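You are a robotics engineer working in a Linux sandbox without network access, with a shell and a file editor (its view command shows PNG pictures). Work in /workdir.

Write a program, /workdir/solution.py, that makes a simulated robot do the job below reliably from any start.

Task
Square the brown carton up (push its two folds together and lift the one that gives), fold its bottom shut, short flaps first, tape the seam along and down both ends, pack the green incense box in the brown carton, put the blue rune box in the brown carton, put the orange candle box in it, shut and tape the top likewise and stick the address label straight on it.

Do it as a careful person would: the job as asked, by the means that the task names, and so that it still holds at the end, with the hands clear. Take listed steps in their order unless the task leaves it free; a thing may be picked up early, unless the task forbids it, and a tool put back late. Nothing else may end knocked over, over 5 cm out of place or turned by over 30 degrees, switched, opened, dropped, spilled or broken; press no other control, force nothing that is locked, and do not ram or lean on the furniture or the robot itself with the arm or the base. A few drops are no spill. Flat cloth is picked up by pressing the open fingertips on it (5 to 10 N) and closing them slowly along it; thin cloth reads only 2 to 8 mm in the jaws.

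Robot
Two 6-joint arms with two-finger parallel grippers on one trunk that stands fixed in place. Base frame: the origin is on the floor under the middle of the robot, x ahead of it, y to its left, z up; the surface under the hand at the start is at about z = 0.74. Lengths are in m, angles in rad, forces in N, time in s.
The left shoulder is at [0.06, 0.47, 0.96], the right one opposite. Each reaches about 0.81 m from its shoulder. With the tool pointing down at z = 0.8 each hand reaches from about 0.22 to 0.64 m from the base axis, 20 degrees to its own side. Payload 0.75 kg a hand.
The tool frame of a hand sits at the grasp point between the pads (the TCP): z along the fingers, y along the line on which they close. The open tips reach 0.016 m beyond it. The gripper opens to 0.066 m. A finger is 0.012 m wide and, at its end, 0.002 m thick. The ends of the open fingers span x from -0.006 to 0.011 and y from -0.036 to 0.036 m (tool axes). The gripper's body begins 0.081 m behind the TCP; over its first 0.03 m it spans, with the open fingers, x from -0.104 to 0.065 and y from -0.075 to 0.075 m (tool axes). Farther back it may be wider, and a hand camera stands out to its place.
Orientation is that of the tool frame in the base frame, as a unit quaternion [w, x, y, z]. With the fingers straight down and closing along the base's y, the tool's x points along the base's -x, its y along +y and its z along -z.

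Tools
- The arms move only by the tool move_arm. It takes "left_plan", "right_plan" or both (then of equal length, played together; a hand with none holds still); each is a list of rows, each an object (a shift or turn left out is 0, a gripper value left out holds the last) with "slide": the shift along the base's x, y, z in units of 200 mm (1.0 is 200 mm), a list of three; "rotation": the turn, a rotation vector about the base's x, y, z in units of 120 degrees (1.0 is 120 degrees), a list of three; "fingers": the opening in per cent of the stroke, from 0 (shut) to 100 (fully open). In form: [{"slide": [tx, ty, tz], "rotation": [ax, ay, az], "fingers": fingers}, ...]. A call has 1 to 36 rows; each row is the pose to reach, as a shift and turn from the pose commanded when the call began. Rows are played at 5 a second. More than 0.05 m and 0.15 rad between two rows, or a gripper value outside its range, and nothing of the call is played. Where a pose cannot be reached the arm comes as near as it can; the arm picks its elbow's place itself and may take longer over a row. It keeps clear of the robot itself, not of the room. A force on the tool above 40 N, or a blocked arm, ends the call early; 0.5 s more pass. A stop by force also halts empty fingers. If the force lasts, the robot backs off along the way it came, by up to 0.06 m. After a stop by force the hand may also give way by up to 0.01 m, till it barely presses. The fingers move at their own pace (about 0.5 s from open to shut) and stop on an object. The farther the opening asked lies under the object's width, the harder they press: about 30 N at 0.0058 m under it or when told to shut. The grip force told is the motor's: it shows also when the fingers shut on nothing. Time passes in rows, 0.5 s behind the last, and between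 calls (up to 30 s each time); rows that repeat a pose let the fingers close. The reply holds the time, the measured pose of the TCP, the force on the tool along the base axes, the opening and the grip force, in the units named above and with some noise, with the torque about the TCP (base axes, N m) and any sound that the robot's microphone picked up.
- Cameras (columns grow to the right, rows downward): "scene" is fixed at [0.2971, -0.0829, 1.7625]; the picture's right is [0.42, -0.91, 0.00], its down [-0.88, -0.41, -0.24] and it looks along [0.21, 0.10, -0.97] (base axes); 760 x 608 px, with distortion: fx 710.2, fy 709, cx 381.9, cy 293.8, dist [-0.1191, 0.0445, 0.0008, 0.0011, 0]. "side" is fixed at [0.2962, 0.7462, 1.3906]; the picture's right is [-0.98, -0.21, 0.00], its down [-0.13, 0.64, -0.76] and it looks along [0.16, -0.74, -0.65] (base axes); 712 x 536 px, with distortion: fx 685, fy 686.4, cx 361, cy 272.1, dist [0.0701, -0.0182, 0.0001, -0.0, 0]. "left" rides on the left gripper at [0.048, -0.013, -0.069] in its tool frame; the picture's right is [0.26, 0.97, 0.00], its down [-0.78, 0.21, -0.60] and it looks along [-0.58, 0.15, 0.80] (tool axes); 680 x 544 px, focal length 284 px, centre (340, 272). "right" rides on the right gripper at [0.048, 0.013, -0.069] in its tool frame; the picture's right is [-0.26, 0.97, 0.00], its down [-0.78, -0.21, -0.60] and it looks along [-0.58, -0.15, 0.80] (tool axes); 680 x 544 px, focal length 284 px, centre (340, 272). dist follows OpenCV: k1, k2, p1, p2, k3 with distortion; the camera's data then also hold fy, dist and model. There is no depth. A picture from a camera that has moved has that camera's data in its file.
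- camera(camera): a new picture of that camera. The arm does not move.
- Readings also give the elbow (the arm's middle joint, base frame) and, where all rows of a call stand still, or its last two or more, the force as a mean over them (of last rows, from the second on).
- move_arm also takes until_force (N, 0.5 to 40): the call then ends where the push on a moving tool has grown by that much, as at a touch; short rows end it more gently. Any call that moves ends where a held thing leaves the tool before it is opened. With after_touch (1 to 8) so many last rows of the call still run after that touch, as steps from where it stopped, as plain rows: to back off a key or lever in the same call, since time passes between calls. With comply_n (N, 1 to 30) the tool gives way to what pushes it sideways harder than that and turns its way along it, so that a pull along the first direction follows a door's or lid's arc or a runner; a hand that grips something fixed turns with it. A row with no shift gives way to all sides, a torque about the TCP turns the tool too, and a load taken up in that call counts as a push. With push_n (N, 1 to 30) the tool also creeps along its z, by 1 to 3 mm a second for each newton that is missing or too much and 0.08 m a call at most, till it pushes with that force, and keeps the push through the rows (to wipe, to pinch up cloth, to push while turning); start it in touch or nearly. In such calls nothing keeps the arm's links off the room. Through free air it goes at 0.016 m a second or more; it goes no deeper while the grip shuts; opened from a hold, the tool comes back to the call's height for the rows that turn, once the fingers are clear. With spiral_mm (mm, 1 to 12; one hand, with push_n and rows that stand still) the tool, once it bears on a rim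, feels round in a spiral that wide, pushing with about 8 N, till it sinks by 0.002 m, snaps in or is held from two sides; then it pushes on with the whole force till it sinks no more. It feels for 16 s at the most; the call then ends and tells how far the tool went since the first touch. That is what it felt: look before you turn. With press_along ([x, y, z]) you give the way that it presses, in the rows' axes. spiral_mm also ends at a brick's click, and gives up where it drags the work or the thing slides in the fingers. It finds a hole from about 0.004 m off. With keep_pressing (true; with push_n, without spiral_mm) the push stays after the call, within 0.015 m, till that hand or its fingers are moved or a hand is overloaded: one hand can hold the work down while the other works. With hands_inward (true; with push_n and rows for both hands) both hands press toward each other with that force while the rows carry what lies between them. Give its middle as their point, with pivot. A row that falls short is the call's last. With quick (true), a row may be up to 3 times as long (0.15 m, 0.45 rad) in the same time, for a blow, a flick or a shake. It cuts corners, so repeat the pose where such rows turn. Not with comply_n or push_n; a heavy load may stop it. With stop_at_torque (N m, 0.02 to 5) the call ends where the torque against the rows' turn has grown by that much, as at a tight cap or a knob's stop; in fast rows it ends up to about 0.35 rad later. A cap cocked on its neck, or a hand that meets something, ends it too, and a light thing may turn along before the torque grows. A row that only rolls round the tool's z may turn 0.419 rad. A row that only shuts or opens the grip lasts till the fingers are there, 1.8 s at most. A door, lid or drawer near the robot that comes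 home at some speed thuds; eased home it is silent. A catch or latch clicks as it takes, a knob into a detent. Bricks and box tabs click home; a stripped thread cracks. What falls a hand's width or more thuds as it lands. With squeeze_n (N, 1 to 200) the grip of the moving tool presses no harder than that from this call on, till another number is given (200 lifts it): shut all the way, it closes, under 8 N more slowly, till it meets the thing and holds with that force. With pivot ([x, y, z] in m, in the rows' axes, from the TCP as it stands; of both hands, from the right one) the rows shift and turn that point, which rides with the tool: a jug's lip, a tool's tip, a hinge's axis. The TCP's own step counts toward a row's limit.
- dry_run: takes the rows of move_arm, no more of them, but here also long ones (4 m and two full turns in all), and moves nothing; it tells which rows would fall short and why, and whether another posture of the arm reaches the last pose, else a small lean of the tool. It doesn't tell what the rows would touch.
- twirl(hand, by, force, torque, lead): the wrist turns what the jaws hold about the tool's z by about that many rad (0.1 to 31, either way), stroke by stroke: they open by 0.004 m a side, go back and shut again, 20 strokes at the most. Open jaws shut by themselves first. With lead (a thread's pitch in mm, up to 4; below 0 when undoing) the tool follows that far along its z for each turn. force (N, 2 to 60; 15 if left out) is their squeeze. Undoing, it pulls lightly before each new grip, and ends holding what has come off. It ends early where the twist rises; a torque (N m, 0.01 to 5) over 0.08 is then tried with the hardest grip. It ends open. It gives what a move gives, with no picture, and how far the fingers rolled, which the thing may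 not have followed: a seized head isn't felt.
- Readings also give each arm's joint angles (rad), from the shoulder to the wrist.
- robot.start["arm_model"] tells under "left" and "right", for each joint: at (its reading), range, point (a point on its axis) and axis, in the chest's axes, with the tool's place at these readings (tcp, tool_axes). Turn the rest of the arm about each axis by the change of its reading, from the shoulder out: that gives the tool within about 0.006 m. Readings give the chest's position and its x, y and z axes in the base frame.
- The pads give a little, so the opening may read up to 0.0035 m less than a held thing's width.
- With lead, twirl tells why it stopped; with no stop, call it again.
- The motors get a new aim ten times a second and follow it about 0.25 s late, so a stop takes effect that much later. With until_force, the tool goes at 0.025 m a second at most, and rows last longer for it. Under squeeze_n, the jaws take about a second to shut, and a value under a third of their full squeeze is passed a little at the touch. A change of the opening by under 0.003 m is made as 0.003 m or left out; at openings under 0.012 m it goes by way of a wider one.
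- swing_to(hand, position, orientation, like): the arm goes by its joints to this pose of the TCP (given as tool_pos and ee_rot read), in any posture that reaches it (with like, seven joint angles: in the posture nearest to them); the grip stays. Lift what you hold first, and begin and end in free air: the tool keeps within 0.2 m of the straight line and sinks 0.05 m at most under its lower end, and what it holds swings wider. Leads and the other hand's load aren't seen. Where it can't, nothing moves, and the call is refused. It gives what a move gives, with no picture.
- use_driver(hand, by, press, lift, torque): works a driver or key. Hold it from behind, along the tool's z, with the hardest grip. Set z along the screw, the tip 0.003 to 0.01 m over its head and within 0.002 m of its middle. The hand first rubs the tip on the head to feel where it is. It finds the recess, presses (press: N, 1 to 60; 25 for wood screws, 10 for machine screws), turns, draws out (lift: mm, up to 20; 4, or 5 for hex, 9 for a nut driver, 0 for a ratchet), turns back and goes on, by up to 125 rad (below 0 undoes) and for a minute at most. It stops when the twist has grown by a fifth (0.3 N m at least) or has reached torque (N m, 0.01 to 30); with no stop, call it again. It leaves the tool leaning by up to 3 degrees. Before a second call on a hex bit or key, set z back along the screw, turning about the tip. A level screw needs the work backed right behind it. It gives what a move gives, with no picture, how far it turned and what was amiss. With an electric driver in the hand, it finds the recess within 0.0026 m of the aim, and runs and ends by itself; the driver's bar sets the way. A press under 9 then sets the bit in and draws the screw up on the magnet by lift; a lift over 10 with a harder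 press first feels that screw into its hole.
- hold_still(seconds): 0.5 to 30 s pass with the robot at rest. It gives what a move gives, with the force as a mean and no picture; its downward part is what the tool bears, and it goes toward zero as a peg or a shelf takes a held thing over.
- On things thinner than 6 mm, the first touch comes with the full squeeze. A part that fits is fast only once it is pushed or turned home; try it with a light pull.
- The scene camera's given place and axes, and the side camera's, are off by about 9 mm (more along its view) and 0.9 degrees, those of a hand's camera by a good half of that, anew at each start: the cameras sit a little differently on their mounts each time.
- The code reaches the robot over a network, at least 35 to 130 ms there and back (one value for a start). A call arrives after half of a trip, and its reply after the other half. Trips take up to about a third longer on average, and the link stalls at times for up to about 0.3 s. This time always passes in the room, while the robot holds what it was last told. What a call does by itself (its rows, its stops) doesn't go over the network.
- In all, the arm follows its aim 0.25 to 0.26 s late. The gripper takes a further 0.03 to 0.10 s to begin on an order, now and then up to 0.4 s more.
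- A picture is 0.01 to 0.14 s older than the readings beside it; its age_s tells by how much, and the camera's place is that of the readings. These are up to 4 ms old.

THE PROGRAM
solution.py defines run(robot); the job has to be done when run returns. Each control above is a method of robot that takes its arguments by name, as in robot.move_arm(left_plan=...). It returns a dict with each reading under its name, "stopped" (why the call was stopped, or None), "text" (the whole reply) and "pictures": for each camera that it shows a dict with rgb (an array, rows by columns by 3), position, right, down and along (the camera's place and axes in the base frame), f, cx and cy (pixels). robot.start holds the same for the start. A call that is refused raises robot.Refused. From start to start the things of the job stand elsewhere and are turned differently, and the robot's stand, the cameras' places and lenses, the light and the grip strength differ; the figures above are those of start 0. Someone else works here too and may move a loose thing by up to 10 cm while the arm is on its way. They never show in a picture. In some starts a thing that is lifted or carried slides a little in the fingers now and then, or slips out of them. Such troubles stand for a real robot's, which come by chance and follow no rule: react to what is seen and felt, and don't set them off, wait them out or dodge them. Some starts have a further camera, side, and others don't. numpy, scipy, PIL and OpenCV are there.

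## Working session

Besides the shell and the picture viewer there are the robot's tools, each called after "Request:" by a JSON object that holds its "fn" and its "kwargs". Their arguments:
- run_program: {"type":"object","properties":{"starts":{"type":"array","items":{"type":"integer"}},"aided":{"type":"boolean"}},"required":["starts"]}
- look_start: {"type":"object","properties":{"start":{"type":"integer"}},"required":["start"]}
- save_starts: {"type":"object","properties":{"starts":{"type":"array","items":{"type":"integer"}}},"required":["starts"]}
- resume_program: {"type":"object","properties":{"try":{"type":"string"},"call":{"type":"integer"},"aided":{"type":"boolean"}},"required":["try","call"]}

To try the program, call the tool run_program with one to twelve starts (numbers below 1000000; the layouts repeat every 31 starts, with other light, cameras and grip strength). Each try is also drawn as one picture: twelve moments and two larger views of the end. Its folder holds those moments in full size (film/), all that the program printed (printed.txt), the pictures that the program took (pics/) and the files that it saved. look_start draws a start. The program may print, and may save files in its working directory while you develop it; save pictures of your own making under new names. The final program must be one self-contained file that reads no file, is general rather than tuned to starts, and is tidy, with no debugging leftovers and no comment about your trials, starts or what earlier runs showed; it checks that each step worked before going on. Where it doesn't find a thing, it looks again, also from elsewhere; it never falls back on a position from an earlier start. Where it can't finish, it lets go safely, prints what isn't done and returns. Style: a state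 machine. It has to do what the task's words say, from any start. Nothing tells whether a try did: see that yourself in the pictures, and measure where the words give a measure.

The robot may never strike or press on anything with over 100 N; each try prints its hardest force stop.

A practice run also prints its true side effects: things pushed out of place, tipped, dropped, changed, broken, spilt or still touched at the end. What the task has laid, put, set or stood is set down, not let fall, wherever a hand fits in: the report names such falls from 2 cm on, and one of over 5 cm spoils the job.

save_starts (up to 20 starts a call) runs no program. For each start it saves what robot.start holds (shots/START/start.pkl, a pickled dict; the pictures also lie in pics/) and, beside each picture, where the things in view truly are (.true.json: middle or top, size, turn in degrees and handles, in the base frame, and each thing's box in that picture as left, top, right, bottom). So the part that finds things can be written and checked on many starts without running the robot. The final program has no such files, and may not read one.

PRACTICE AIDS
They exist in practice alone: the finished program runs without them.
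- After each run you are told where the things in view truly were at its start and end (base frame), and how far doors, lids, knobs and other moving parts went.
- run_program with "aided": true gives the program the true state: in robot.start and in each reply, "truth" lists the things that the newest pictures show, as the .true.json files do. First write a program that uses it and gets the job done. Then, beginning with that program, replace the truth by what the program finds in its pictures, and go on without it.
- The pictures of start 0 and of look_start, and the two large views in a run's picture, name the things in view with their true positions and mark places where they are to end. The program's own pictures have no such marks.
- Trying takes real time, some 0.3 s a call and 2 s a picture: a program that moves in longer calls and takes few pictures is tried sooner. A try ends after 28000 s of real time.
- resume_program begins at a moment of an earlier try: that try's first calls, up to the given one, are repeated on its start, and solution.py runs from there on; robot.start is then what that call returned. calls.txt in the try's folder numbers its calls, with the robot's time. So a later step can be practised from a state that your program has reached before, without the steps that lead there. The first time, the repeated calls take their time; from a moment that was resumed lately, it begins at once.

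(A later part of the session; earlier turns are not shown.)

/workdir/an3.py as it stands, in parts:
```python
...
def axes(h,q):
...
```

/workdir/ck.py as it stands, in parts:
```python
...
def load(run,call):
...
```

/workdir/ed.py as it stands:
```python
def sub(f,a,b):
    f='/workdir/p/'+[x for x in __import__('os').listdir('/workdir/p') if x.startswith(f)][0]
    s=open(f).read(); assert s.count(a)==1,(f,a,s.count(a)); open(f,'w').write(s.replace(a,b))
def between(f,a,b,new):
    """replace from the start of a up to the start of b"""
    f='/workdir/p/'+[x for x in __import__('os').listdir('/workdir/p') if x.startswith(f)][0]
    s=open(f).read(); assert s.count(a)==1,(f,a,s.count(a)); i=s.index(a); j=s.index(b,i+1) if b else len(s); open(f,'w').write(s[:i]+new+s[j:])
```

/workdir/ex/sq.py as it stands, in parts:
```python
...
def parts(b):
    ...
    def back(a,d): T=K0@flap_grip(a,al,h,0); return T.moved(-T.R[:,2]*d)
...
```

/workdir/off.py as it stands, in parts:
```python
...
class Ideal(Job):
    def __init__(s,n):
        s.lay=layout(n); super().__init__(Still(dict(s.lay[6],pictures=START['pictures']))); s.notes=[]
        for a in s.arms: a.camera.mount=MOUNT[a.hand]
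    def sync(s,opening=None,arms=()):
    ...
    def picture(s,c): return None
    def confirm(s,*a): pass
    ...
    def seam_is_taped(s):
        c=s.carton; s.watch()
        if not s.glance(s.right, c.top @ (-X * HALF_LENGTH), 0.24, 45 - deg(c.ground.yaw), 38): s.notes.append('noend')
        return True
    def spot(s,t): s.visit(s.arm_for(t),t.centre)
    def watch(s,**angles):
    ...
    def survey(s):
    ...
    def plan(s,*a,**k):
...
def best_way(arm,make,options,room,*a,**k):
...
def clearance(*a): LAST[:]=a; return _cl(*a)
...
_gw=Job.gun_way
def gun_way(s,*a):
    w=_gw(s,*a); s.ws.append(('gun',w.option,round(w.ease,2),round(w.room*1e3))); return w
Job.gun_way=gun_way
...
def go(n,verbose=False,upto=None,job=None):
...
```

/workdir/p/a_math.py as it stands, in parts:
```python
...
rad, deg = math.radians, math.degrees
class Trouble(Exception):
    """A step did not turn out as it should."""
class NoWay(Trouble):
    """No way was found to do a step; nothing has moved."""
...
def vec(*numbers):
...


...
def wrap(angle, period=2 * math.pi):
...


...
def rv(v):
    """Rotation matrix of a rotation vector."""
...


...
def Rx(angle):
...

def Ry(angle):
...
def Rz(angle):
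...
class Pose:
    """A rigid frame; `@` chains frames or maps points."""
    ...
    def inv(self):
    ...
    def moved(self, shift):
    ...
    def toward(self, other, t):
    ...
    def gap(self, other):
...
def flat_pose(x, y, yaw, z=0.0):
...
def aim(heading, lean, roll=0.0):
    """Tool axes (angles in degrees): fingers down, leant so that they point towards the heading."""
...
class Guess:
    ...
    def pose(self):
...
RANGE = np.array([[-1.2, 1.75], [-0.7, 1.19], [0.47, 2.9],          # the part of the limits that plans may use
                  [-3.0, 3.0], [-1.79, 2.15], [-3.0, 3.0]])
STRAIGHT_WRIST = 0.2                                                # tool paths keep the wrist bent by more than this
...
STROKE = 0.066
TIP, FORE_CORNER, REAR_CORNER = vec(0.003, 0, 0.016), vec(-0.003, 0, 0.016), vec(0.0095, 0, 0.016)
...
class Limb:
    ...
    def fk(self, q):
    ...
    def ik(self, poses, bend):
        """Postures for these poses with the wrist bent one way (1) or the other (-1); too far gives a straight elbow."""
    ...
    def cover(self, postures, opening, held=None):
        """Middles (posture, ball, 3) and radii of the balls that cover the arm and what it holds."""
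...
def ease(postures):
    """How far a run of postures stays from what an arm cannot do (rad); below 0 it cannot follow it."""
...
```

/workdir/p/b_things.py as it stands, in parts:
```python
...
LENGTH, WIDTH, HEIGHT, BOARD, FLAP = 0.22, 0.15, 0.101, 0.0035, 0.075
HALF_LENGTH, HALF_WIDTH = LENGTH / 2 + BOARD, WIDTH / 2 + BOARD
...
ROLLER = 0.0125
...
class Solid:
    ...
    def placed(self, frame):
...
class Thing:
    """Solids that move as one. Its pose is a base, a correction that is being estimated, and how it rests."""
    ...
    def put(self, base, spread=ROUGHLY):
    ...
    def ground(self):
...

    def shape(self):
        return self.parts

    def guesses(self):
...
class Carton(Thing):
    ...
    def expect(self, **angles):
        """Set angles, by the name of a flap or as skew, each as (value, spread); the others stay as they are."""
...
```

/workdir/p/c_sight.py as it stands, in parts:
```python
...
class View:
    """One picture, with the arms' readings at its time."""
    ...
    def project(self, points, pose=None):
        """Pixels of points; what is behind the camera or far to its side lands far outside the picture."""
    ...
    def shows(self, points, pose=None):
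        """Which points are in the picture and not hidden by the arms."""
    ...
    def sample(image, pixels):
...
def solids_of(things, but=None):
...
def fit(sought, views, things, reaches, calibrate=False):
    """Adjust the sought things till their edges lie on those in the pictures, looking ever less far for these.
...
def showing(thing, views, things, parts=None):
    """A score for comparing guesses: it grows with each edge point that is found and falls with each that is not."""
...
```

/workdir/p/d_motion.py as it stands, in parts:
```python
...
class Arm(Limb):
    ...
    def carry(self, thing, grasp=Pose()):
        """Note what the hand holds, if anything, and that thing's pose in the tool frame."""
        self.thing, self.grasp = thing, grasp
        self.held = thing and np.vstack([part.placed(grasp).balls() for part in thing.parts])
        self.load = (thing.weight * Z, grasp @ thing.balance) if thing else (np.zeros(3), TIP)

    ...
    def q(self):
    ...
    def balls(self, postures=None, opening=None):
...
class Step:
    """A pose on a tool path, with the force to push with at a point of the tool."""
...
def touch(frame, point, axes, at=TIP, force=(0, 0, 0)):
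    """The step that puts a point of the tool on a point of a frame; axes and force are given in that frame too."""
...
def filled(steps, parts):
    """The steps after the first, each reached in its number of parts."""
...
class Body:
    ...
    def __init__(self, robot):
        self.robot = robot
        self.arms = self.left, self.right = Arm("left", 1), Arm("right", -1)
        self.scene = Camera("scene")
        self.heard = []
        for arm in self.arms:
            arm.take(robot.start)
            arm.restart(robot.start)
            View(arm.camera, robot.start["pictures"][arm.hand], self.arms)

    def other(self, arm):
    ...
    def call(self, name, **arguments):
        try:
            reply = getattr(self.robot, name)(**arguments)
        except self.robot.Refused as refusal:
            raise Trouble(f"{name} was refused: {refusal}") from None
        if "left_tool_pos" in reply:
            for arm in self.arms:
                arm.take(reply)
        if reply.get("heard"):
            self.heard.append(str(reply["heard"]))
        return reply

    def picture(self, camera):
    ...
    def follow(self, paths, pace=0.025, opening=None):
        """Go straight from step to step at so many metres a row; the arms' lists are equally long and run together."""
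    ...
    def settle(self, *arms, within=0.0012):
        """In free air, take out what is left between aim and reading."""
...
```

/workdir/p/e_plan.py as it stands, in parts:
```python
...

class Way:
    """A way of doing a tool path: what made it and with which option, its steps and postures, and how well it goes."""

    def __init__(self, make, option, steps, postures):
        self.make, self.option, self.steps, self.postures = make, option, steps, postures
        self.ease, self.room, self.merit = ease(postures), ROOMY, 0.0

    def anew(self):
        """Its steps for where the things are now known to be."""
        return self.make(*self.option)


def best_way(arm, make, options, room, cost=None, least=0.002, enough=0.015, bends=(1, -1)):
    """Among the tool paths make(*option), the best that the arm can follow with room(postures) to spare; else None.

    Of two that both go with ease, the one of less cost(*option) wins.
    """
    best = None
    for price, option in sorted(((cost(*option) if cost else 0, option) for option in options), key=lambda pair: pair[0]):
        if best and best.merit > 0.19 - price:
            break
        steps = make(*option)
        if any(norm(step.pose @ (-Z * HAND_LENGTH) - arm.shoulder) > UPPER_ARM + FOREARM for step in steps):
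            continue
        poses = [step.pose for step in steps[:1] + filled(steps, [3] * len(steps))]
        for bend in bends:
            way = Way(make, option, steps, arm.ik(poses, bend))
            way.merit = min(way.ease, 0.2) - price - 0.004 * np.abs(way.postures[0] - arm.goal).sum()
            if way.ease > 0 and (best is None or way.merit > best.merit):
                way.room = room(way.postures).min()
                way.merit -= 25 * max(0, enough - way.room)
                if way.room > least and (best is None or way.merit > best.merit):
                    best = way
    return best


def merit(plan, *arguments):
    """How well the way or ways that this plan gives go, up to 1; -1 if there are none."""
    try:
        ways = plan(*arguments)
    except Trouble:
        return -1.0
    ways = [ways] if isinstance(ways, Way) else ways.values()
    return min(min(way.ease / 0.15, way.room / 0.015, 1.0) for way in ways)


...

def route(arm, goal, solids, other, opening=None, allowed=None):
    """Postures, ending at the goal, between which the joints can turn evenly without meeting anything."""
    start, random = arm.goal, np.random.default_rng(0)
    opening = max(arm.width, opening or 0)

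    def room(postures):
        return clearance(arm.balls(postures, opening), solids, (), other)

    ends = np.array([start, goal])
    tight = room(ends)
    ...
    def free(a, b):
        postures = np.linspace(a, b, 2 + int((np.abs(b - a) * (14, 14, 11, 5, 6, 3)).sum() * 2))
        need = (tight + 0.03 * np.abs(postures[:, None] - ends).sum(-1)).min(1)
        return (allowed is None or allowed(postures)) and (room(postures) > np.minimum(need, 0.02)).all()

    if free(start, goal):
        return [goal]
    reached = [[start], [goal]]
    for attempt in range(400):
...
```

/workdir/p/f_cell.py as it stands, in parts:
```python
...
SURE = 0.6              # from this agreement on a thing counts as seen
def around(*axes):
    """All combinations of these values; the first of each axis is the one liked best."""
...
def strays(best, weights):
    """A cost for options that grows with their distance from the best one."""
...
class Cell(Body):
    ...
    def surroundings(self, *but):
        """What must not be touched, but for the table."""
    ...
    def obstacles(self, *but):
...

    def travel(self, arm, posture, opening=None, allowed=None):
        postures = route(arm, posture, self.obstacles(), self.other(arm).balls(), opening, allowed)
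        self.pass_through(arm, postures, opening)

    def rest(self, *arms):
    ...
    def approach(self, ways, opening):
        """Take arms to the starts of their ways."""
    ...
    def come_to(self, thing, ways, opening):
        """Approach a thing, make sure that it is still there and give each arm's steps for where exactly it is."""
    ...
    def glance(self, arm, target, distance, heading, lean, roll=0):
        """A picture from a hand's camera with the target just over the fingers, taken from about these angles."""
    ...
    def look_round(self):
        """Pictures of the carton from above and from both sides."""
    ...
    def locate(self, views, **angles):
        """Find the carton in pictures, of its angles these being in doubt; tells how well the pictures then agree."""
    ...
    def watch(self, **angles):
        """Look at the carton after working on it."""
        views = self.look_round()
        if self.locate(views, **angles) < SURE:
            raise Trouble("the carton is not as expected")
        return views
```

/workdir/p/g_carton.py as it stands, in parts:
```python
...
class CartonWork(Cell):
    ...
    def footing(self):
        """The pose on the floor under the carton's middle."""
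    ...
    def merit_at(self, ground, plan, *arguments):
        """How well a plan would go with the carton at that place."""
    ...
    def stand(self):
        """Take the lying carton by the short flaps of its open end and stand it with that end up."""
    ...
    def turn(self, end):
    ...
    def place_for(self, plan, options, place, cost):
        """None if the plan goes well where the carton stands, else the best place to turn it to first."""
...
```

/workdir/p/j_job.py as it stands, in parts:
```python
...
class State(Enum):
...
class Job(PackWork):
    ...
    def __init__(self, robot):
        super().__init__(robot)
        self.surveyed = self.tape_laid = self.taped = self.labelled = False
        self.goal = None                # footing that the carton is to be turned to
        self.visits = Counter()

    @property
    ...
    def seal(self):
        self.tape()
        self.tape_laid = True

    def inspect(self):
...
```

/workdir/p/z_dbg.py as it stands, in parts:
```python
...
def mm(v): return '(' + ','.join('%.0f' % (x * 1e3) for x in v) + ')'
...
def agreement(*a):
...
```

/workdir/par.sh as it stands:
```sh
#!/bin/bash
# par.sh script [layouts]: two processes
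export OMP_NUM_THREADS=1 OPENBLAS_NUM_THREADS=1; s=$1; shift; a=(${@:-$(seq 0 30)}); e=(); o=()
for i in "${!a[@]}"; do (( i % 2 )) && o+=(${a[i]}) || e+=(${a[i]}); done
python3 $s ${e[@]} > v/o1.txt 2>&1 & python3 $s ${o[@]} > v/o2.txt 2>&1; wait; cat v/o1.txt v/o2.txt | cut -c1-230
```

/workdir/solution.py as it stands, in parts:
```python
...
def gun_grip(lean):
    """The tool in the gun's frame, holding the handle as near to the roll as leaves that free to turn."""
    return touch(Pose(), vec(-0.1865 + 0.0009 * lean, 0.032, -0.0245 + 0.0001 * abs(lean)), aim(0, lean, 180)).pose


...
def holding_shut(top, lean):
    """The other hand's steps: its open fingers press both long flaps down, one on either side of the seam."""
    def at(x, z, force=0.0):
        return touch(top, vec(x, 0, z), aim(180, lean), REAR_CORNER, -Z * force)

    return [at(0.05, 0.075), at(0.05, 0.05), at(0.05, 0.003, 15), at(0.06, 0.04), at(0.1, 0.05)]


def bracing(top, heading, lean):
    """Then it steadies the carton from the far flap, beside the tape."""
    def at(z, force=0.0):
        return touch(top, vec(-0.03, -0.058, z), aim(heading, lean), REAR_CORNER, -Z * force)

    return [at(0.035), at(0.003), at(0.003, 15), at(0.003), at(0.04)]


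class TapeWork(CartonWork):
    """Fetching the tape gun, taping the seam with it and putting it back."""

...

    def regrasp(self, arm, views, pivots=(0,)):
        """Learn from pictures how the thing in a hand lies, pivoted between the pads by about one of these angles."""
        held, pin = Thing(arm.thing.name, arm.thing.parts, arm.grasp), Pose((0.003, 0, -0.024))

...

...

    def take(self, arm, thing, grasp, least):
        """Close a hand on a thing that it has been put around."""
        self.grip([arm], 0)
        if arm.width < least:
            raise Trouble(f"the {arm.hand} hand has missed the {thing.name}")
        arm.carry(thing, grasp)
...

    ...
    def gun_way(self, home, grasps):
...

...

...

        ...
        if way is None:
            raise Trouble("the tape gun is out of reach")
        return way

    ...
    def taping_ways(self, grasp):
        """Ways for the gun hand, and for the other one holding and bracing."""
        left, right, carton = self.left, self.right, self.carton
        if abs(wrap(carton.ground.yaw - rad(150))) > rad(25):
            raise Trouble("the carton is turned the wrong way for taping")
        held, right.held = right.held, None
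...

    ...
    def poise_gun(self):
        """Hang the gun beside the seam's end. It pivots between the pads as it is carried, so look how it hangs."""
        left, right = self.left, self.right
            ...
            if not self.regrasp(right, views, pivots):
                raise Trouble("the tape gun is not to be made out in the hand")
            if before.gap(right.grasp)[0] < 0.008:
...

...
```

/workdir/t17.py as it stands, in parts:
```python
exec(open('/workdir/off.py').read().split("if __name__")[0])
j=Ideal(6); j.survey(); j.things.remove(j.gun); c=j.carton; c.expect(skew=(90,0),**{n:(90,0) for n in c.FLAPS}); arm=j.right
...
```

```bash
cd /workdir; cp -r p old/p_$(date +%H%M); cat > p/h_tape.py <<'EOF'


# ------------------------------------------------------------------ taping

ON_WALL, ON_TOP, TAIL = HALF_LENGTH + ROLLER, BOARD - 0.0005 + ROLLER, -0.045      # places of the roller's middle
TAPE_SHOWS = 0.18                                       # by so much tape is stronger in colour than card
SLIPPING = (0.008, 0.003, 0.008, 0.025, 0.07, 0.025)    # spreads of a thing's pose between the fingers
LEANS = (-15, -8, -22)                                  # of the fingers on the gun's handle


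def gun_grip(lean):
    """The tool in the gun's frame, holding the handle as near to the roll as leaves that free to turn."""
    return touch(Pose(), vec(-0.1865 + 0.0009 * lean, 0.032, -0.0245 + 0.0001 * abs(lean)), aim(0, lean, 180)).pose


def taping(top, grasp, low, push=5.0):
    """The gun hand's steps, in stages: up the right end, along the seam, down the left end, and the cut.

    A hard push across the gun would turn it in the fingers, so on the ends it lies as flat as the arm allows.
    """
    def at(x, z, slope=92, ahead=0.0, down=0.0):
        gun = top @ Pose((x, 0, z), Rx(rad(-90)) @ Rz(rad(180 - slope)))
        return Step(gun @ grasp.inv(), top.R @ vec(ahead, 0, -down), grasp.p)

    def up(z, force=0.0, off=0.0):
        return at(-ON_WALL - off, z, 135, force)

    def down(z, force=0.0, off=0.0):
        return at(ON_WALL + off, z, low, -force)

    return {"poise": [at(-ON_WALL - 0.025, 0.03)], "lower": [up(0, 0, 0.022), up(TAIL, 0, 0.015)],
            "touch": [up(TAIL), up(TAIL, 2)], "stick": [up(TAIL, push)],
            "climb": [up(TAIL + 0.008, push + 1.5), up(-0.002, push + 1.5)], "crest": [up(0.002, push + 1.5)],
            "land": [up(0.006, 1.5), at(-ON_WALL, 0.022, 122), at(-0.118, 0.028, 102), at(-0.104, 0.027), at(-0.103, ON_TOP),
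                     at(-0.103, ON_TOP, 92, 0, 8)],
            "begin": [at(-0.098, ON_TOP, 92, 0, 10), at(-0.01, ON_TOP, 92, 0, 10), at(-0.01, ON_TOP), at(-0.01, ON_TOP + 0.008)],
            "go on": [at(-0.015, ON_TOP), at(-0.015, ON_TOP, 90, 0, 10), at(0.054, ON_TOP, 65, 0, 9), at(0.112, ON_TOP, 48, 0, 8),
                      at(0.121, ON_TOP, 45, 0, 3), at(0.135, ON_TOP, 20 + low / 2), down(-0.002, 0, 0.014)],
            "meet": [down(-0.002), down(-0.002, 2)], "descend": [down(-0.002, 6), down(TAIL / 2, 7)], "end": [down(TAIL, 7.5)],
            "cut": [at(ON_WALL, TAIL, 66, -3), at(ON_WALL + 0.04, TAIL, 66), at(ON_WALL + 0.045, 0.07, 68)]}


def holding_shut(top, lean):
    """The other hand's steps: its open fingers press both long flaps down, one on either side of the seam."""
    def at(x, z, force=0.0):
        return touch(top, vec(x, 0, z), aim(180, lean), REAR_CORNER, -Z * force)

    return [at(0.05, 0.075), at(0.05, 0.05), at(0.05, 0.003, 18), at(0.06, 0.04), at(0.1, 0.05)]


def bracing(top, heading, lean):
    """Then it steadies the carton from the far flap, beside the tape."""
    def at(z, force=0.0):
        return touch(top, vec(-0.03, -0.058, z), aim(heading, lean), REAR_CORNER, -Z * force)

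    return [at(0.035), at(0.003), at(0.003, 22), at(0.003), at(0.04)]


class TapeWork(CartonWork):
    """Fetching the tape gun, taping the seam with it and putting it back."""

    def __init__(self, robot):
        super().__init__(robot)
        self.gun_home = None

    def regrasp(self, arm, views, pivots=(0,)):
        """Learn from pictures how the thing in a hand lies, pivoted between the pads by about one of these angles."""
        held, pin = Thing(arm.thing.name, arm.thing.parts, arm.grasp), Pose(X * 0.003)

        def score(pivot):
            held.put(arm.pose @ pin @ Pose(R=Ry(rad(pivot))) @ pin.inv(), SLIPPING)
            return showing(held, views, self.things)

        score(max(pivots, key=score))
        fit([held], views, self.things, (12, 8, 4, 2))
        seen = agreement(held, views, self.things) > SURE * 0.7
        if seen:
            arm.carry(arm.thing, arm.pose.inv() @ held.pose)
        return seen

    def take(self, arm, thing, grasp, least):
        """Close a hand on a thing that it has been put around."""
        self.grip([arm], 0)
        if arm.width < least:
            raise Trouble(f"the {arm.hand} hand has missed the {thing.name}")
        arm.carry(thing, grasp)
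        self.things.remove(thing)

    def release(self, arm, opening):
        arm.carry(None)
        self.grip([arm], opening)

    # -------------------------------------------------------------- the gun

    def carry_gun(self, goal):
        """Take the gun to a posture so that its weight twists it least between the pads.

        If need be, the wrist turns over on the way while it is nearly straight and the forearm nearly level.
        """
        arm = self.right
        start, detours = arm.goal, [[]]
        for lift, pitch, share in around((0.3, 0, 0.6, -0.3), (0, 0.15, 0.3, -0.15), (0.5, 0, 1)):
            level = (start[0] + (goal[0] - start[0]) * share, lift, math.pi / 2 - lift - pitch)
            detours.append([vec(*level, q[3], math.copysign(0.25, q[4]), q[5]) for q in (start, goal)])

        def cost(vias):
            ends = [start, *vias, goal]
            R = arm.fk(np.vstack([np.linspace(a, b, 12) for a, b in zip(ends, ends[1:])])).R
            twist = np.abs((np.cross(R @ arm.load[1], Z) * R[..., 1]).sum(-1)).max() * self.gun.weight
            return max(twist, 0.15) + 0.004 * np.abs(np.diff(ends, axis=0)).sum()

        self.travel(arm, goal, detours=sorted(detours, key=cost))

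    def tipping(self, home, lying, hanging, twist, towards, swivel):
        """Steps from over the lying gun to the lifted one, given the grip for either. It is first stood up on its toe.

        Where the wrist cannot turn far enough, the gun lies a little twisted about the grip.
        """
        home = home @ flat_pose(*lying.p[:2], rad(twist)) @ Pose(-lying.p * (1, 1, 0))
        corners, side = np.vstack([part.corners() for part in self.gun.parts]), Rz(rad(towards)) @ X
        toe, steps = corners[np.argmax(corners @ (side - Z))], []
        for t in np.linspace(0, 1, 7):
            gun = Pose(toe, Rz(rad(swivel) * t ** 1.5) @ rv(np.cross(Z, side) * rad(70) * t)) @ Pose(-toe)
            gun = gun.moved(Z * (corners[:, 2].min() - (gun @ corners)[:, 2].min()))
            steps.append(Step(home @ gun @ lying.toward(hanging, t)))
        return ([steps[0].moved(home.R @ vec(-0.005, 0, 0.055))] + steps
                + [steps[-1].moved(Z * 0.03), steps[-1].moved(Z * 0.08)])

    def gun_way(self, home, grips):
        """The best way to take the gun from a pose, or lay it there, with one of these pairs of grips."""
        arm, gun = self.right, self.gun
        solids, touchable = self.surroundings(gun, *self.trays), [self.table] + solids_of(self.trays)
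        held = gun.balls(grips[0][1].inv())

        def room(postures):
            return np.minimum(clearance(arm.cover(postures, 0.04), solids, touchable),
                              clearance(arm.cover(postures, 0.02, held), solids) + 0.005)

        options = around(range(len(grips)), (0, 8, -8, 15, -15), (0, 25, -25, 50, -50, 65, -65), range(-120, 121, 30))
        way = best_way(arm, lambda k, *rest: self.tipping(home, *grips[k], *rest), options, room,
                       strays(0, (0.04, 0.006, 0.001, 0.0008)))
        if way is None:
            raise NoWay("the tape gun is out of reach")
        return way

    def fetching(self):
        """The best way to take the gun from where it lies, and the grip that it gives."""
        grips = [(gun_grip(lean),) * 2 for lean in LEANS]
        way = self.gun_way(self.gun.pose, grips)
        return way, grips[way.option[0]][0]

    def take_gun(self):
        arm, gun = self.right, self.gun
        self.spot(gun)
        way, grip = self.fetching()
        self.approach({arm: way}, 0.04)
        self.confirm(gun, arm)
        steps = self.tipping(gun.pose, grip, grip, *way.option[1:])
        self.follow({arm: [steps[1].toward(steps[0], 0.25)]}, 0.015)
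        self.settle(arm)
        self.follow({arm: [steps[1].moved(-Z * 0.001)]}, 0.004)
        self.gun_home = gun.pose
        self.take(arm, gun, grip.inv(), 0.012)
        arm.load = (Z * 4, arm.grasp @ vec(-0.175, 0.04, 0))
        self.follow({arm: steps[2:-2]}, 0.012)
        arm.carry(gun, arm.grasp)
        self.follow({arm: steps[-2:]}, 0.012)

    def put_gun_back(self):
        """Stand the gun on its toe and lay it down; if need be, it pivots between the pads as it goes down."""
        arm, gun = self.right, self.gun
        grip = arm.grasp.inv()
        way = self.gun_way(self.gun_home, [(grip, grip)] + [(Pose(grip.p, gun_grip(lean).R), grip) for lean in LEANS])
        self.carry_gun(way.postures[-1])
        self.follow({arm: [way.steps[-2], way.steps[-3].moved(Z * 0.012)]}, 0.02)
        self.settle(arm)
        self.follow({arm: way.steps[-3:-2]}, 0.004)
        arm.load = (Z * 4, arm.grasp @ vec(-0.175, 0.04, 0))
        self.follow({arm: way.steps[-4:0:-1]}, 0.012)
        gun.put(flat_pose(*self.gun_home.p[:2], self.gun_home.yaw))
        self.release(arm, 0.04)
        self.follow({arm: way.steps[:1]})
        self.things.append(gun)
        self.rest(arm)

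    # -------------------------------------------------------------- the seam

    def taping_ways(self, grasp):
        """Ways for the gun hand, and for the other one holding and bracing."""
        left, right, carton = self.left, self.right, self.carton
        if abs(wrap(carton.ground.yaw - rad(132))) > rad(25):
            raise NoWay("the carton is turned the wrong way for taping")
        held, solids = self.gun.balls(grasp), self.obstacles(carton, self.gun)
        tape = best_way(right, lambda low: sum(taping(carton.top, grasp, low).values(), []), around((5, 12, 20, 26, 32, 40)),
                        lambda postures: clearance(right.cover(postures, 0.02, held), solids), strays(5, [0.008]))
        if tape is None:
            raise NoWay("the seam is out of the gun's reach")
        along = (carton.top.inv() @ right.fk(tape.postures[::3]).p)[:, 0]
        first, second = [swept(right.cover(tape.postures[::3][part], 0.02, held)) for part in (along < 0, along > -0.06)]
        hold = self.plan(left, lambda lean: holding_shut(carton.top, lean), around((50, 58, 42)), strays(50, [0.004]),
                         moving=[carton], opening=STROKE, other=first, least=-0.005)
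        brace = self.plan(left, lambda *option: bracing(carton.top, *option), around((135, 120, 105, 150), (58, 50, 66)),
                          strays((135, 58), (0.002, 0.004)), moving=[carton], other=second, least=-0.005)
        return {"tape": tape, "hold": hold, "brace": brace}

    def taping_place(self):
        def place(ahead, aside, turn):
            return flat_pose(max(0.445, self.edge + 0.08) + ahead, aside, rad(127 + turn))

        return self.place_for(partial(self.taping_ways, self.fetching()[1].inv()),
                              around((0, 0.02, -0.02), (-0.06, -0.085, -0.03, 0, 0.03), (0, -6, 7, 15)), place,
                              strays((0, -0.06, 0), (3, 2, 0.006)))

    def poise_gun(self):
        """Hang the gun beside the seam's end. It pivots between the pads as it is carried, so look how it hangs."""
        left, right = self.left, self.right
        for pivots in (np.r_[-60:40:3], np.r_[-6:7:3], (0,)):
            self.carry_gun(self.taping_ways(right.grasp)["tape"].postures[0])
            self.settle(right)
            before, roll = right.grasp, right.pose @ right.grasp @ self.gun.parts[1].pose.p
            views = self.glance(left, roll, 0.27, deg(self.carton.ground.yaw) - 205, 55) + [self.picture(self.scene)]
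            if not self.regrasp(right, views, pivots):
                raise Trouble("the tape gun is not to be made out in the hand")
            if before.gap(right.grasp)[0] < 0.008:
                break

    def tape(self):
        """Lay one strip. It has taken if it rips off the roll down to its end and does not snap before the cut."""
        left, right, carton = self.left, self.right, self.carton
        self.poise_gun()
        tape, hold, brace = self.taping_ways(right.grasp).values()
        holds = self.come_to(carton, {left: hold}, STROKE)[left]
        braces, top, push = brace.anew(), carton.top, 5.0

        def stage(name, shift=np.zeros(3), pace=0.008):
            """Tells how far from its aim the roller then is, along the carton's axes."""
            self.follow({right: taping(top @ Pose(shift), right.grasp, *tape.option, push)[name]}, pace)
            return np.clip((right.pose @ right.grasp.p - right.aim @ right.grasp.p) @ top.R, -0.008, 0.008)

        self.follow({left: holds[1:3]}, 0.006)
        carton.expect(**{name: (90, 0) for name in carton.FLAPS})
        stage("poise")
        stage("lower", pace=0.015)
        self.settle(right)
        self.listen()
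        wall = X * stage("touch")
        for push in (5.0, 6.3, 7.6):
            stage("stick", wall)
            if "rip" in self.listen():
                break
        lag = Z * stage("climb", wall, 0.012)
        stage("crest", wall - lag)
        level = Z * stage("land", wall * 0.5)
        stage("begin", level)
        self.follow({left: holds[3:]}, opening=0)
        self.travel(left, brace.postures[0], 0)
        self.follow({left: braces[1:3]}, 0.008)
        stage("go on", level)
        self.settle(right)
        wall = X * stage("meet")
        stage("descend", wall)
        sounds = self.listen()
        stage("end", wall)
        last = self.listen()
        stage("cut", wall)
        self.follow({left: braces[3:]}, 0.01)
        return "snap" not in sounds + last and "rip" in last

    def tape_shows(self, views):
        """For points along the seam: how much stronger than the card's their colour is (nan where they are not seen)."""
        points = self.carton.top @ np.array([[(x, y, BOARD) for y in (-0.007, 0.007, -0.062, 0.062)] for x in np.r_[-0.1:0.1:17j]])
        votes = []
        for view in views:
            seen, strength = view.shows(points), View.sample(view.strength, view.project(points))
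            card = np.median(strength[:, 2:][seen[:, 2:]]) if seen[:, 2:].any() else np.nan
            votes.append(np.where(seen[:, :2].all(1), strength[:, :2].min(1) - card, np.nan))
        return np.fmax.reduce(votes)

    def seam_is_taped(self):
        """Look whether tape covers the whole seam, and how the long flaps stand."""
        carton, views = self.carton, self.look_round()
        share = self.locate(views, **{name: (90, 0) for name in carton.FLAPS})
        strength = self.tape_shows(views)
        if share < SURE or (strength > TAPE_SHOWS).mean() < 0.3:
            if self.locate(views, near=(60, 20), far=(60, 20)) < SURE:
                raise Trouble("the carton is not as expected")
            return False
        return not (strength < TAPE_SHOWS).any()
EOF
cat > v/e.py <<'EOF'
exec(open('/workdir/ed.py').read())
sub('b_','''    def shape(self):
        return self.parts
''','''    def balls(self, pose):
        return np.vstack([part.placed(pose).balls() for part in self.parts])

    def shape(self):
        return self.parts
''')
sub('d_','self.held = thing and np.vstack([part.placed(grasp).balls() for part in thing.parts])','self.held = thing and thing.balls(grasp)')
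sub('d_','        self.heard = []\n','        self.heard = ""\n')
sub('d_','''        if reply.get("heard"):
            self.heard.append(str(reply["heard"]))
        return reply
''','''        self.heard += str(reply.get("heard") or "")
        return reply

    def listen(self):
        """What has been heard since this was last asked."""
        heard, self.heard = self.heard, ""
        return heard
''')
sub('e_','''class Way:''','''def swept(balls):
    """The balls of many postures as those of one."""
    return balls[0].reshape(1, -1, 3), np.tile(balls[1], len(balls[0]))


class Way:''')
sub('e_','''    def __init__(self, make, option, steps, postures):
        self.make, self.option, self.steps, self.postures = make, option, steps, postures''','''    def __init__(self, make, option, price, steps, postures):
        self.make, self.option, self.price, self.steps, self.postures = make, option, price, steps, postures''')
sub('e_','way = Way(make, option, steps, arm.ik(poses, bend))','way = Way(make, option, price, steps, arm.ik(poses, bend))')
sub('e_','''    return min(min(way.ease / 0.15, way.room / 0.015, 1.0) for way in ways)''','''    return min(min(way.ease / 0.15, way.room / 0.015, 1.0) for way in ways) * (1 - max(way.price for way in ways))''')
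sub('e_','''def route(arm, goal, solids, other, opening=None, allowed=None):
    """Postures, ending at the goal, between which the joints can turn evenly without meeting anything."""''','''def route(arm, goal, solids, other, opening, detours):
    """Postures, ending at the goal, between which the joints can turn evenly without meeting anything.

    The detours, each a list of postures, are tried first.
    """''')
sub('e_','''        return (allowed is None or allowed(postures)) and (room(postures) > np.minimum(need, 0.02)).all()

    if free(start, goal):
        return [goal]
''','''        return (room(postures) > np.minimum(need, 0.02)).all()

    for vias in detours:
        if all(free(a, b) for a, b in zip([start] + vias, vias + [goal])):
            return vias + [goal]
''')
sub('f_','''    def travel(self, arm, posture, opening=None, allowed=None):
        postures = route(arm, posture, self.obstacles(), self.other(arm).balls(), opening, allowed)''','''    def travel(self, arm, posture, opening=None, detours=([],)):
        postures = route(arm, posture, self.obstacles(), self.other(arm).balls(), opening, detours)''')
sub('j_','''        self.tape()
        self.tape_laid = True
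''','''        self.strips += 1
        try:
            self.tape_laid = self.tape() or self.strips % 3 == 0
        except NoWay:
            self.tape_laid = True
            raise
''')
sub('j_','''        self.visits = Counter()
''','''        self.strips, self.visits = 0, Counter()
''')
EOF
python3 v/e.py
python3 - <<'EOF'
s=open('/workdir/off.py').read()
s=s.replace('''        c=s.carton; s.watch()
        if not s.glance(s.right, c.top @ (-X * HALF_LENGTH), 0.24, 45 - deg(c.ground.yaw), 38): s.notes.append('noend')
        return True
''','''        s.watch(); return True
    def listen(s): return 'rip'
    def taping_ways(s,g):
        w=super().taping_ways(g); s.tw=(mm(s.footing.p[:2]),round(deg(s.footing.yaw)),[(x.option,round(x.ease,2),round(x.room*1e3)) for x in w.values()]); return w
    def tape(s): r=super().tape(); s.info.append(s.tw); return r
    def pass_through(s,a,ps,opening=None):
        if a.thing is s.gun:
            ends=[a.goal]+ps; R=a.fk(np.vstack([np.linspace(x,y,12) for x,y in zip(ends,ends[1:])])).R
            s.info.append('%.2f/%d'%(np.abs((np.cross(R@a.load[1],Z)*R[...,1]).sum(-1)).max()*5.9,len(ps)))
        super().pass_through(a,ps,opening)
''').replace("s.notes=[]\n        for a","s.notes=[]; s.info=[]\n        for a").replace("w=_gw(s,*a); s.ws.append(('gun',w.option,round(w.ease,2),round(w.room*1e3))); return w","w=_gw(s,*a); s.gw=('gun',w.option,round(w.ease,2),round(w.room*1e3)); s.ws.append(s.gw); return w")
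open('/workdir/off.py','w').write(s)
EOF
cat > t18.py <<'EOF'
exec(open('/workdir/off.py').read().split("if __name__")[0])
for n in map(int,sys.argv[1:]):
    t=time.process_time(); j=go(n,False,lambda j,s: s is State.LABEL)
    print(n,'%.0fs'%(time.process_time()-t),round(deg(j.gun.ground.yaw)),getattr(j,'gw','')[1:],*j.info,set(j.notes) or '')
EOF
export OMP_NUM_THREADS=1 OPENBLAS_NUM_THREADS=1; python3 t18.py 6 2 11 | cut -c1-400
```

```text
6 30s 26 ((0, 8, 25, 60), 0.21, 40) 0.19/3 ('(446,-61)', 134, [((12,), 0.27, 34), ((42,), 0.28, 40), ((135, 58), 0.31, 18)]) 0.19/3 0.19/3 ('(446,-61)', 142, [((32,), 0.27, 23), ((42,), 0.21, 40), ((135, 58), 0.32, 18)]) 0.19/3 
2 25s 89 ((0, 0, 25, 0), 0.23, 40) 0.19/3 ('(446,-61)', 127, [((5,), 0.27, 15), ((42,), 0.25, 40), ((135, 66), 0.19, 19)]) 0.19/3 0.22/3 ('(446,-61)', 142, [((32,), 0.25, 19), ((42,), 0.21, 40), ((135, 58), 0.32, 18)]) 0.22/3 
11 31s 107 ((0, 0, 0, 30), 0.21, 40) 0.21/3 ('(446,-61)', 127, [((5,), 0.27, 15), ((42,), 0.25, 40), ((135, 66), 0.19, 19)]) 0.20/3 0.20/3 ('(446,-61)', 142, [((32,), 0.25, 19), ((42,), 0.21, 40), ((135, 58), 0.32, 18)]) 0.20/3 
```

```bash
cd /workdir; cat > v/e.py <<'EOF'
exec(open('/workdir/ed.py').read())
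sub('h_','def tipping(self, home, lying, hanging, twist, towards, swivel):','def tipping(self, home, lying, hanging, twist, towards, swivel, tilt):')
sub('h_','rad(70) * t','rad(tilt) * t')
sub('h_','''range(-120, 121, 30))''','''range(-120, 121, 30),
                         (79, 70))''')
sub('h_','strays(0, (0.04, 0.006, 0.001, 0.0008))','strays((0, 0, 0, 0, 79), (0.04, 0.006, 0.001, 0.0008, 0.012))')
EOF
python3 v/e.py
cat > t19.py <<'EOF'
exec(open('/workdir/off.py').read().split("if __name__")[0])
j=Ideal(6); j.survey(); c=j.carton; c.expect(skew=(90,0),**{n:(90,0) for n in c.FLAPS}); arm=j.right; j.ws=[]
for b in j.boxes: j.things.remove(b)
def lim(q):
    m=np.c_[q-RANGE[:,0],RANGE[:,1]-q,np.abs(q[:,4])-STRAIGHT_WRIST]; i,k=np.unravel_index(m.argmin(),m.shape); return f'{"l h s".split()[k//6]}{k%6}@{i//3}'
c.bottom_shut=True; c.stand()
for x,y,h in around((0.445,0.475,0.5),(-0.09,-0.05,-0.01),(112,122,132,142)):
    c.put(flat_pose(x,y,rad(h))); out=[]; g=gun_grip(-15).inv(); held=j.gun.balls(g); solids=j.obstacles(c,j.gun)
    for low in (12,20,26,32):
        st=sum(taping(c.top,g,low).values(),[]); q=arm.ik([s.pose for s in st[:1]+filled(st,[3]*len(st))],-1); r=clearance(arm.cover(q,0.02,held),solids)
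        out.append('%5.2f%-6s %3.0f@%-2d|'%(ease(q),lim(q),r.min()*1e3,r.argmin()//3))
    print(x,'%5.2f'%y,h,*out)
EOF
export OMP_NUM_THREADS=1 OPENBLAS_NUM_THREADS=1; python3 t19.py
```

```text
0.445 -0.09 112 -0.04h1@30   -7@30|  0.04h1@30   12@30|  0.10h1@30   25@30|  0.16h1@30   26@2 |
0.445 -0.09 122  0.15h1@30   -7@30|  0.22h1@30   12@30|  0.27h1@30   22@30|  0.31h1@30   26@2 |
0.445 -0.09 132  0.28h1@30  -19@29|  0.33h0@25  -16@30|  0.34h0@25    2@30|  0.36h0@25   20@30|
0.445 -0.09 142  0.27h1@2   -41@30|  0.27h1@2   -16@30|  0.27h1@2     2@30|  0.27h1@2    19@30|
0.445 -0.05 112 -0.36l2@25    9@30| -0.30l2@25   12@30| -0.10h1@25   25@30| -0.01h1@30   26@2 |
0.445 -0.05 122  0.02h1@30   -7@30|  0.10h1@30   12@30|  0.15h1@30   22@30|  0.20h1@30   26@2 |
0.445 -0.05 132  0.19h1@30  -19@29|  0.26h1@30  -16@30|  0.30h1@30    2@30|  0.35h1@30   20@30|
0.445 -0.05 142  0.25h1@2   -41@30|  0.25h1@2   -16@30|  0.25h1@2     2@30|  0.25h1@2    19@30|
0.445 -0.01 112 -0.64l2@25   26@2 | -0.57l2@25   26@2 | -0.51l2@25   26@2 | -0.45l2@25   26@2 |
0.445 -0.01 122 -0.21h1@25   -7@30| -0.09h1@30   12@30| -0.01h1@30   22@30|  0.05h1@30   26@2 |
0.445 -0.01 132  0.08h1@30  -19@29|  0.15h1@30  -16@30|  0.19h1@30    2@30|  0.24h1@30   20@30|
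0.445 -0.01 142  0.22h1@2   -41@30|  0.22h1@2   -16@30|  0.22h1@2     2@30|  0.22h1@2    19@30|
0.475 -0.09 112 -0.07h1@30    1@30|  0.01h1@30   19@30|  0.08h1@30   26@2 |  0.13h1@30   26@2 |
0.475 -0.09 122  0.14h1@30   -7@30|  0.20h1@30   12@30|  0.25h1@30   25@30|  0.29h1@30   26@2 |
0.475 -0.09 132  0.27h1@30   -7@30|  0.33h1@2    12@30|  0.33h1@2    21@30|  0.33h1@2    26@2 |
0.475 -0.09 142  0.19h1@2   -14@29|  0.19h1@2   -12@30|  0.19h1@2     4@30|  0.19h1@2    22@30|
0.475 -0.05 112 -0.40l2@25   24@30| -0.34l2@25   22@30| -0.29l2@25   26@2 | -0.06h1@25   26@2 |
0.475 -0.05 122  0.00h1@30   -7@30|  0.07h1@30   12@30|  0.13h1@30   25@30|  0.18h1@30   26@2 |
0.475 -0.05 132  0.18h1@30   -7@30|  0.24h1@30   12@30|  0.29h1@30   21@30|  0.31h1@2    26@2 |
0.475 -0.05 142  0.17h1@2   -14@29|  0.17h1@2   -12@30|  0.17h1@2     4@30|  0.17h1@2    22@30|
0.475 -0.01 112 -0.68l2@25   26@2 | -0.61l2@25   26@2 | -0.55l2@25   26@2 | -0.49l2@25   26@2 |
0.475 -0.01 122 -0.29l2@25   -7@30| -0.13h1@30   12@30| -0.05h1@30   25@30|  0.02h1@30   26@2 |
0.475 -0.01 132  0.06h1@30   -7@30|  0.13h1@30   12@30|  0.18h1@30   21@30|  0.22h1@30   26@2 |
0.475 -0.01 142  0.14h1@2   -14@29|  0.14h1@2   -12@30|  0.14h1@2     4@30|  0.14h1@2    22@30|
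0.5 -0.09 112 -0.11h1@30   20@30| -0.02h1@30   26@2 |  0.04h1@30   26@2 |  0.10h1@30   26@2 |
0.5 -0.09 122  0.12h1@30    1@30|  0.18h1@30   19@30|  0.23h1@30   26@2 |  0.28h1@30   26@2 |
0.5 -0.09 132  0.26h1@30   -6@30|  0.27h1@2    13@30|  0.27h1@2    26@3 |  0.27h1@2    26@3 |
0.5 -0.09 142  0.11h1@2    -7@30|  0.11h1@2    12@30|  0.11h1@2    22@30|  0.11h1@2    23@2 |
0.5 -0.05 112 -0.44l2@25   26@2 | -0.38l2@25   26@2 | -0.33l2@25   26@2 | -0.24l2@25   26@2 |
0.5 -0.05 122 -0.02h1@30    1@30|  0.05h1@30   19@30|  0.10h1@30   26@2 |  0.16h1@30   26@2 |
0.5 -0.05 132  0.17h1@30   -6@30|  0.23h1@30   13@30|  0.26h1@2    26@2 |  0.26h1@2    26@2 |
0.5 -0.05 142  0.09h1@2    -7@30|  0.09h1@2    12@30|  0.09h1@2    13@2 |  0.09h1@2    13@2 |
0.5 -0.01 112 -0.72l2@25   26@2 | -0.65l2@25   26@2 | -0.59l2@25   26@2 | -0.53l2@25   26@2 |
0.5 -0.01 122 -0.35h1@30    7@30| -0.23l2@25   19@30| -0.09h1@30   26@2 | -0.01h1@30   26@2 |
0.5 -0.01 132  0.05h1@30   -6@30|  0.11h1@30   13@30|  0.16h1@30   26@3 |  0.20h1@30   26@3 |
0.5 -0.01 142  0.05h1@2    -7@30|  0.05h1@2    12@30|  0.05h1@2    13@2 |  0.05h1@2    13@2 |
```

```bash
cd /workdir; cat > t20.py <<'EOF'
exec(open('/workdir/off.py').read().split("if __name__")[0])
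for n in map(int,sys.argv[1:]):
    j=go(n,False,lambda j,s: s is State.TURN and j.carton.bottom_shut and not j.unpacked); g=j.fetching()[1].inv(); print(n,j.edge,j.leaflet.ground.p)
    for x,y,h in around((0.445,0.465),(-0.085,-0.06),(121,127,134,142)):
        P=flat_pose(x,y,rad(h)); j.tw=None; a=j.merit_at(P,j.taping_ways,g); print(x,y,h,'%.2f %.2f'%(a,merit(j.turning_ways,P)),j.tw)
EOF
export OMP_NUM_THREADS=1 OPENBLAS_NUM_THREADS=1; python3 t20.py 2
```

```text
2 0.305 [0.7373 0.0045 0.    ]
0.445 -0.085 121 0.24 0.96 ('(446,-86)', 121, [((26,), 0.24, 25), ((42,), 0.13, 40), ((150, 66), 0.11, 4)])
0.445 -0.085 127 0.22 0.96 ('(446,-86)', 127, [((32,), 0.36, 25), ((42,), 0.12, 40), ((150, 66), 0.2, 4)])
0.445 -0.085 134 0.72 0.96 ('(446,-86)', 134, [((32,), 0.36, 19), ((42,), 0.17, 40), ((135, 58), 0.14, 18)])
0.445 -0.085 142 0.78 0.96 ('(446,-86)', 142, [((32,), 0.26, 19), ((42,), 0.27, 40), ((135, 58), 0.26, 18)])
0.445 -0.06 121 0.23 0.96 ('(446,-61)', 121, [((26,), 0.17, 25), ((42,), 0.08, 40), ((150, 66), 0.18, 4)])
0.445 -0.06 127 0.35 0.96 ('(446,-61)', 127, [((32,), 0.31, 25), ((42,), 0.07, 40), ((135, 58), 0.08, 18)])
0.445 -0.06 134 0.57 0.96 ('(446,-61)', 134, [((32,), 0.35, 19), ((42,), 0.11, 40), ((135, 58), 0.21, 18)])
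0.445 -0.06 142 0.78 0.96 ('(446,-61)', 142, [((32,), 0.25, 19), ((42,), 0.21, 40), ((135, 58), 0.32, 18)])
0.465 -0.085 121 -0.15 0.96 ('(466,-86)', 121, [((26,), 0.23, 25), ((42,), 0.16, 40), ((150, 66), 0.02, -3)])
0.465 -0.085 127 0.24 0.96 ('(466,-86)', 127, [((26,), 0.31, 25), ((42,), 0.15, 40), ((150, 66), 0.13, 4)])
0.465 -0.085 134 0.19 0.96 ('(466,-86)', 134, [((32,), 0.32, 26), ((42,), 0.18, 40), ((135, 58), 0.04, 18)])
0.465 -0.085 142 0.78 0.96 ('(466,-86)', 142, [((32,), 0.21, 19), ((42,), 0.28, 40), ((135, 58), 0.19, 18)])
0.465 -0.06 121 -0.26 0.96 ('(466,-61)', 121, [((26,), 0.15, 25), ((42,), 0.12, 40), ((150, 66), 0.11, -5)])
0.465 -0.06 127 0.24 0.96 ('(466,-61)', 127, [((26,), 0.25, 25), ((42,), 0.1, 40), ((150, 66), 0.2, 4)])
0.465 -0.06 134 0.64 0.96 ('(466,-61)', 134, [((32,), 0.31, 26), ((42,), 0.12, 40), ((135, 58), 0.13, 18)])
0.465 -0.06 142 0.78 0.96 ('(466,-61)', 142, [((32,), 0.2, 19), ((42,), 0.22, 40), ((135, 58), 0.26, 18)])
```

```bash
cd /workdir; cat > v/e.py <<'EOF'
exec(open('/workdir/ed.py').read())
sub('h_','def bracing(top, heading, lean):','def bracing(top, x, heading, lean):')
sub('h_','vec(-0.03, -0.058, z)','vec(x, -0.058, z)')
sub('h_','around((50, 58, 42)), strays(50, [0.004])','around((45, 55, 35, 25)), strays(45, [0.003])')
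sub('h_','''        brace = self.plan(left, lambda *option: bracing(carton.top, *option), around((135, 120, 105, 150), (58, 50, 66)),
                          strays((135, 58), (0.002, 0.004)), moving''','''        brace = self.plan(left, lambda *option: bracing(carton.top, *option),
                          around((-0.03, 0.02, 0.06), (135, 120, 150), (58, 50, 66)),
                          strays((-0.03, 135, 58), (0.5, 0.002, 0.004)), moving''')
EOF
python3 v/e.py; export OMP_NUM_THREADS=1 OPENBLAS_NUM_THREADS=1; python3 t20.py 2
```

```text
2 0.305 [0.7373 0.0045 0.    ]
0.445 -0.085 121 0.83 0.96 ('(446,-86)', 121, [((26,), 0.24, 25), ((35,), 0.33, 39), ((0.06, 135, 58), 0.3, 18)])
0.445 -0.085 127 0.78 0.96 ('(446,-86)', 127, [((32,), 0.36, 25), ((35,), 0.33, 39), ((0.02, 135, 58), 0.25, 18)])
0.445 -0.085 134 0.78 0.96 ('(446,-86)', 134, [((32,), 0.36, 19), ((35,), 0.36, 39), ((0.02, 135, 58), 0.34, 18)])
0.445 -0.085 142 0.78 0.96 ('(446,-86)', 142, [((32,), 0.26, 19), ((45,), 0.22, 40), ((-0.03, 135, 58), 0.26, 18)])
0.445 -0.06 121 0.83 0.96 ('(446,-61)', 121, [((26,), 0.17, 25), ((35,), 0.29, 39), ((0.02, 135, 58), 0.21, 18)])
0.445 -0.06 127 0.78 0.96 ('(446,-61)', 127, [((32,), 0.31, 25), ((35,), 0.28, 39), ((0.02, 135, 58), 0.3, 18)])
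0.445 -0.06 134 0.78 0.96 ('(446,-61)', 134, [((32,), 0.35, 19), ((35,), 0.3, 39), ((-0.03, 135, 58), 0.21, 18)])
0.445 -0.06 142 0.78 0.96 ('(446,-61)', 142, [((32,), 0.25, 19), ((35,), 0.37, 39), ((-0.03, 135, 58), 0.32, 18)])
0.465 -0.085 121 0.83 0.96 ('(466,-86)', 121, [((26,), 0.23, 25), ((35,), 0.36, 39), ((0.06, 135, 58), 0.23, 18)])
0.465 -0.085 127 0.83 0.96 ('(466,-86)', 127, [((26,), 0.31, 25), ((35,), 0.35, 39), ((0.06, 135, 58), 0.33, 18)])
0.465 -0.085 134 0.78 0.96 ('(466,-86)', 134, [((32,), 0.32, 26), ((35,), 0.38, 39), ((0.02, 135, 58), 0.29, 18)])
0.465 -0.085 142 0.78 0.96 ('(466,-86)', 142, [((32,), 0.21, 19), ((45,), 0.22, 40), ((-0.03, 135, 58), 0.19, 18)])
0.465 -0.06 121 0.83 0.96 ('(466,-61)', 121, [((26,), 0.15, 25), ((35,), 0.33, 39), ((0.06, 135, 58), 0.29, 18)])
0.465 -0.06 127 0.83 0.96 ('(466,-61)', 127, [((26,), 0.25, 25), ((35,), 0.31, 39), ((0.02, 135, 58), 0.24, 18)])
0.465 -0.06 134 0.78 0.96 ('(466,-61)', 134, [((32,), 0.31, 26), ((35,), 0.33, 39), ((0.02, 135, 58), 0.34, 18)])
0.465 -0.06 142 0.78 0.96 ('(466,-61)', 142, [((32,), 0.2, 19), ((35,), 0.39, 39), ((-0.03, 135, 58), 0.26, 18)])
```

```bash
cd /workdir; cat > v/e.py <<'EOF'
exec(open('/workdir/ed.py').read())
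sub('h_','max(0.445, self.edge + 0.08) + ahead, aside, rad(127 + turn)','max(0.455, self.edge + 0.08) + ahead, aside, rad(124 + turn)')
sub('h_','around((0, 0.02, -0.02), (-0.06, -0.085, -0.03, 0, 0.03), (0, -6, 7, 15))','around((0, 0.02, -0.02), (-0.07, -0.09, -0.05, -0.025, 0, 0.03), (0, 8, 16))')
sub('h_','strays((0, -0.06, 0), (3, 2, 0.006))','strays((0, -0.07, 0), (3, 2, 0.006))')
EOF
python3 v/e.py; sed -i 's/cut -c1-230/cut -c1-${W:-230}/' par.sh; W=330 timeout 570 ./par.sh t18.py | tr -d "' " 
```

```text
(no output)
```

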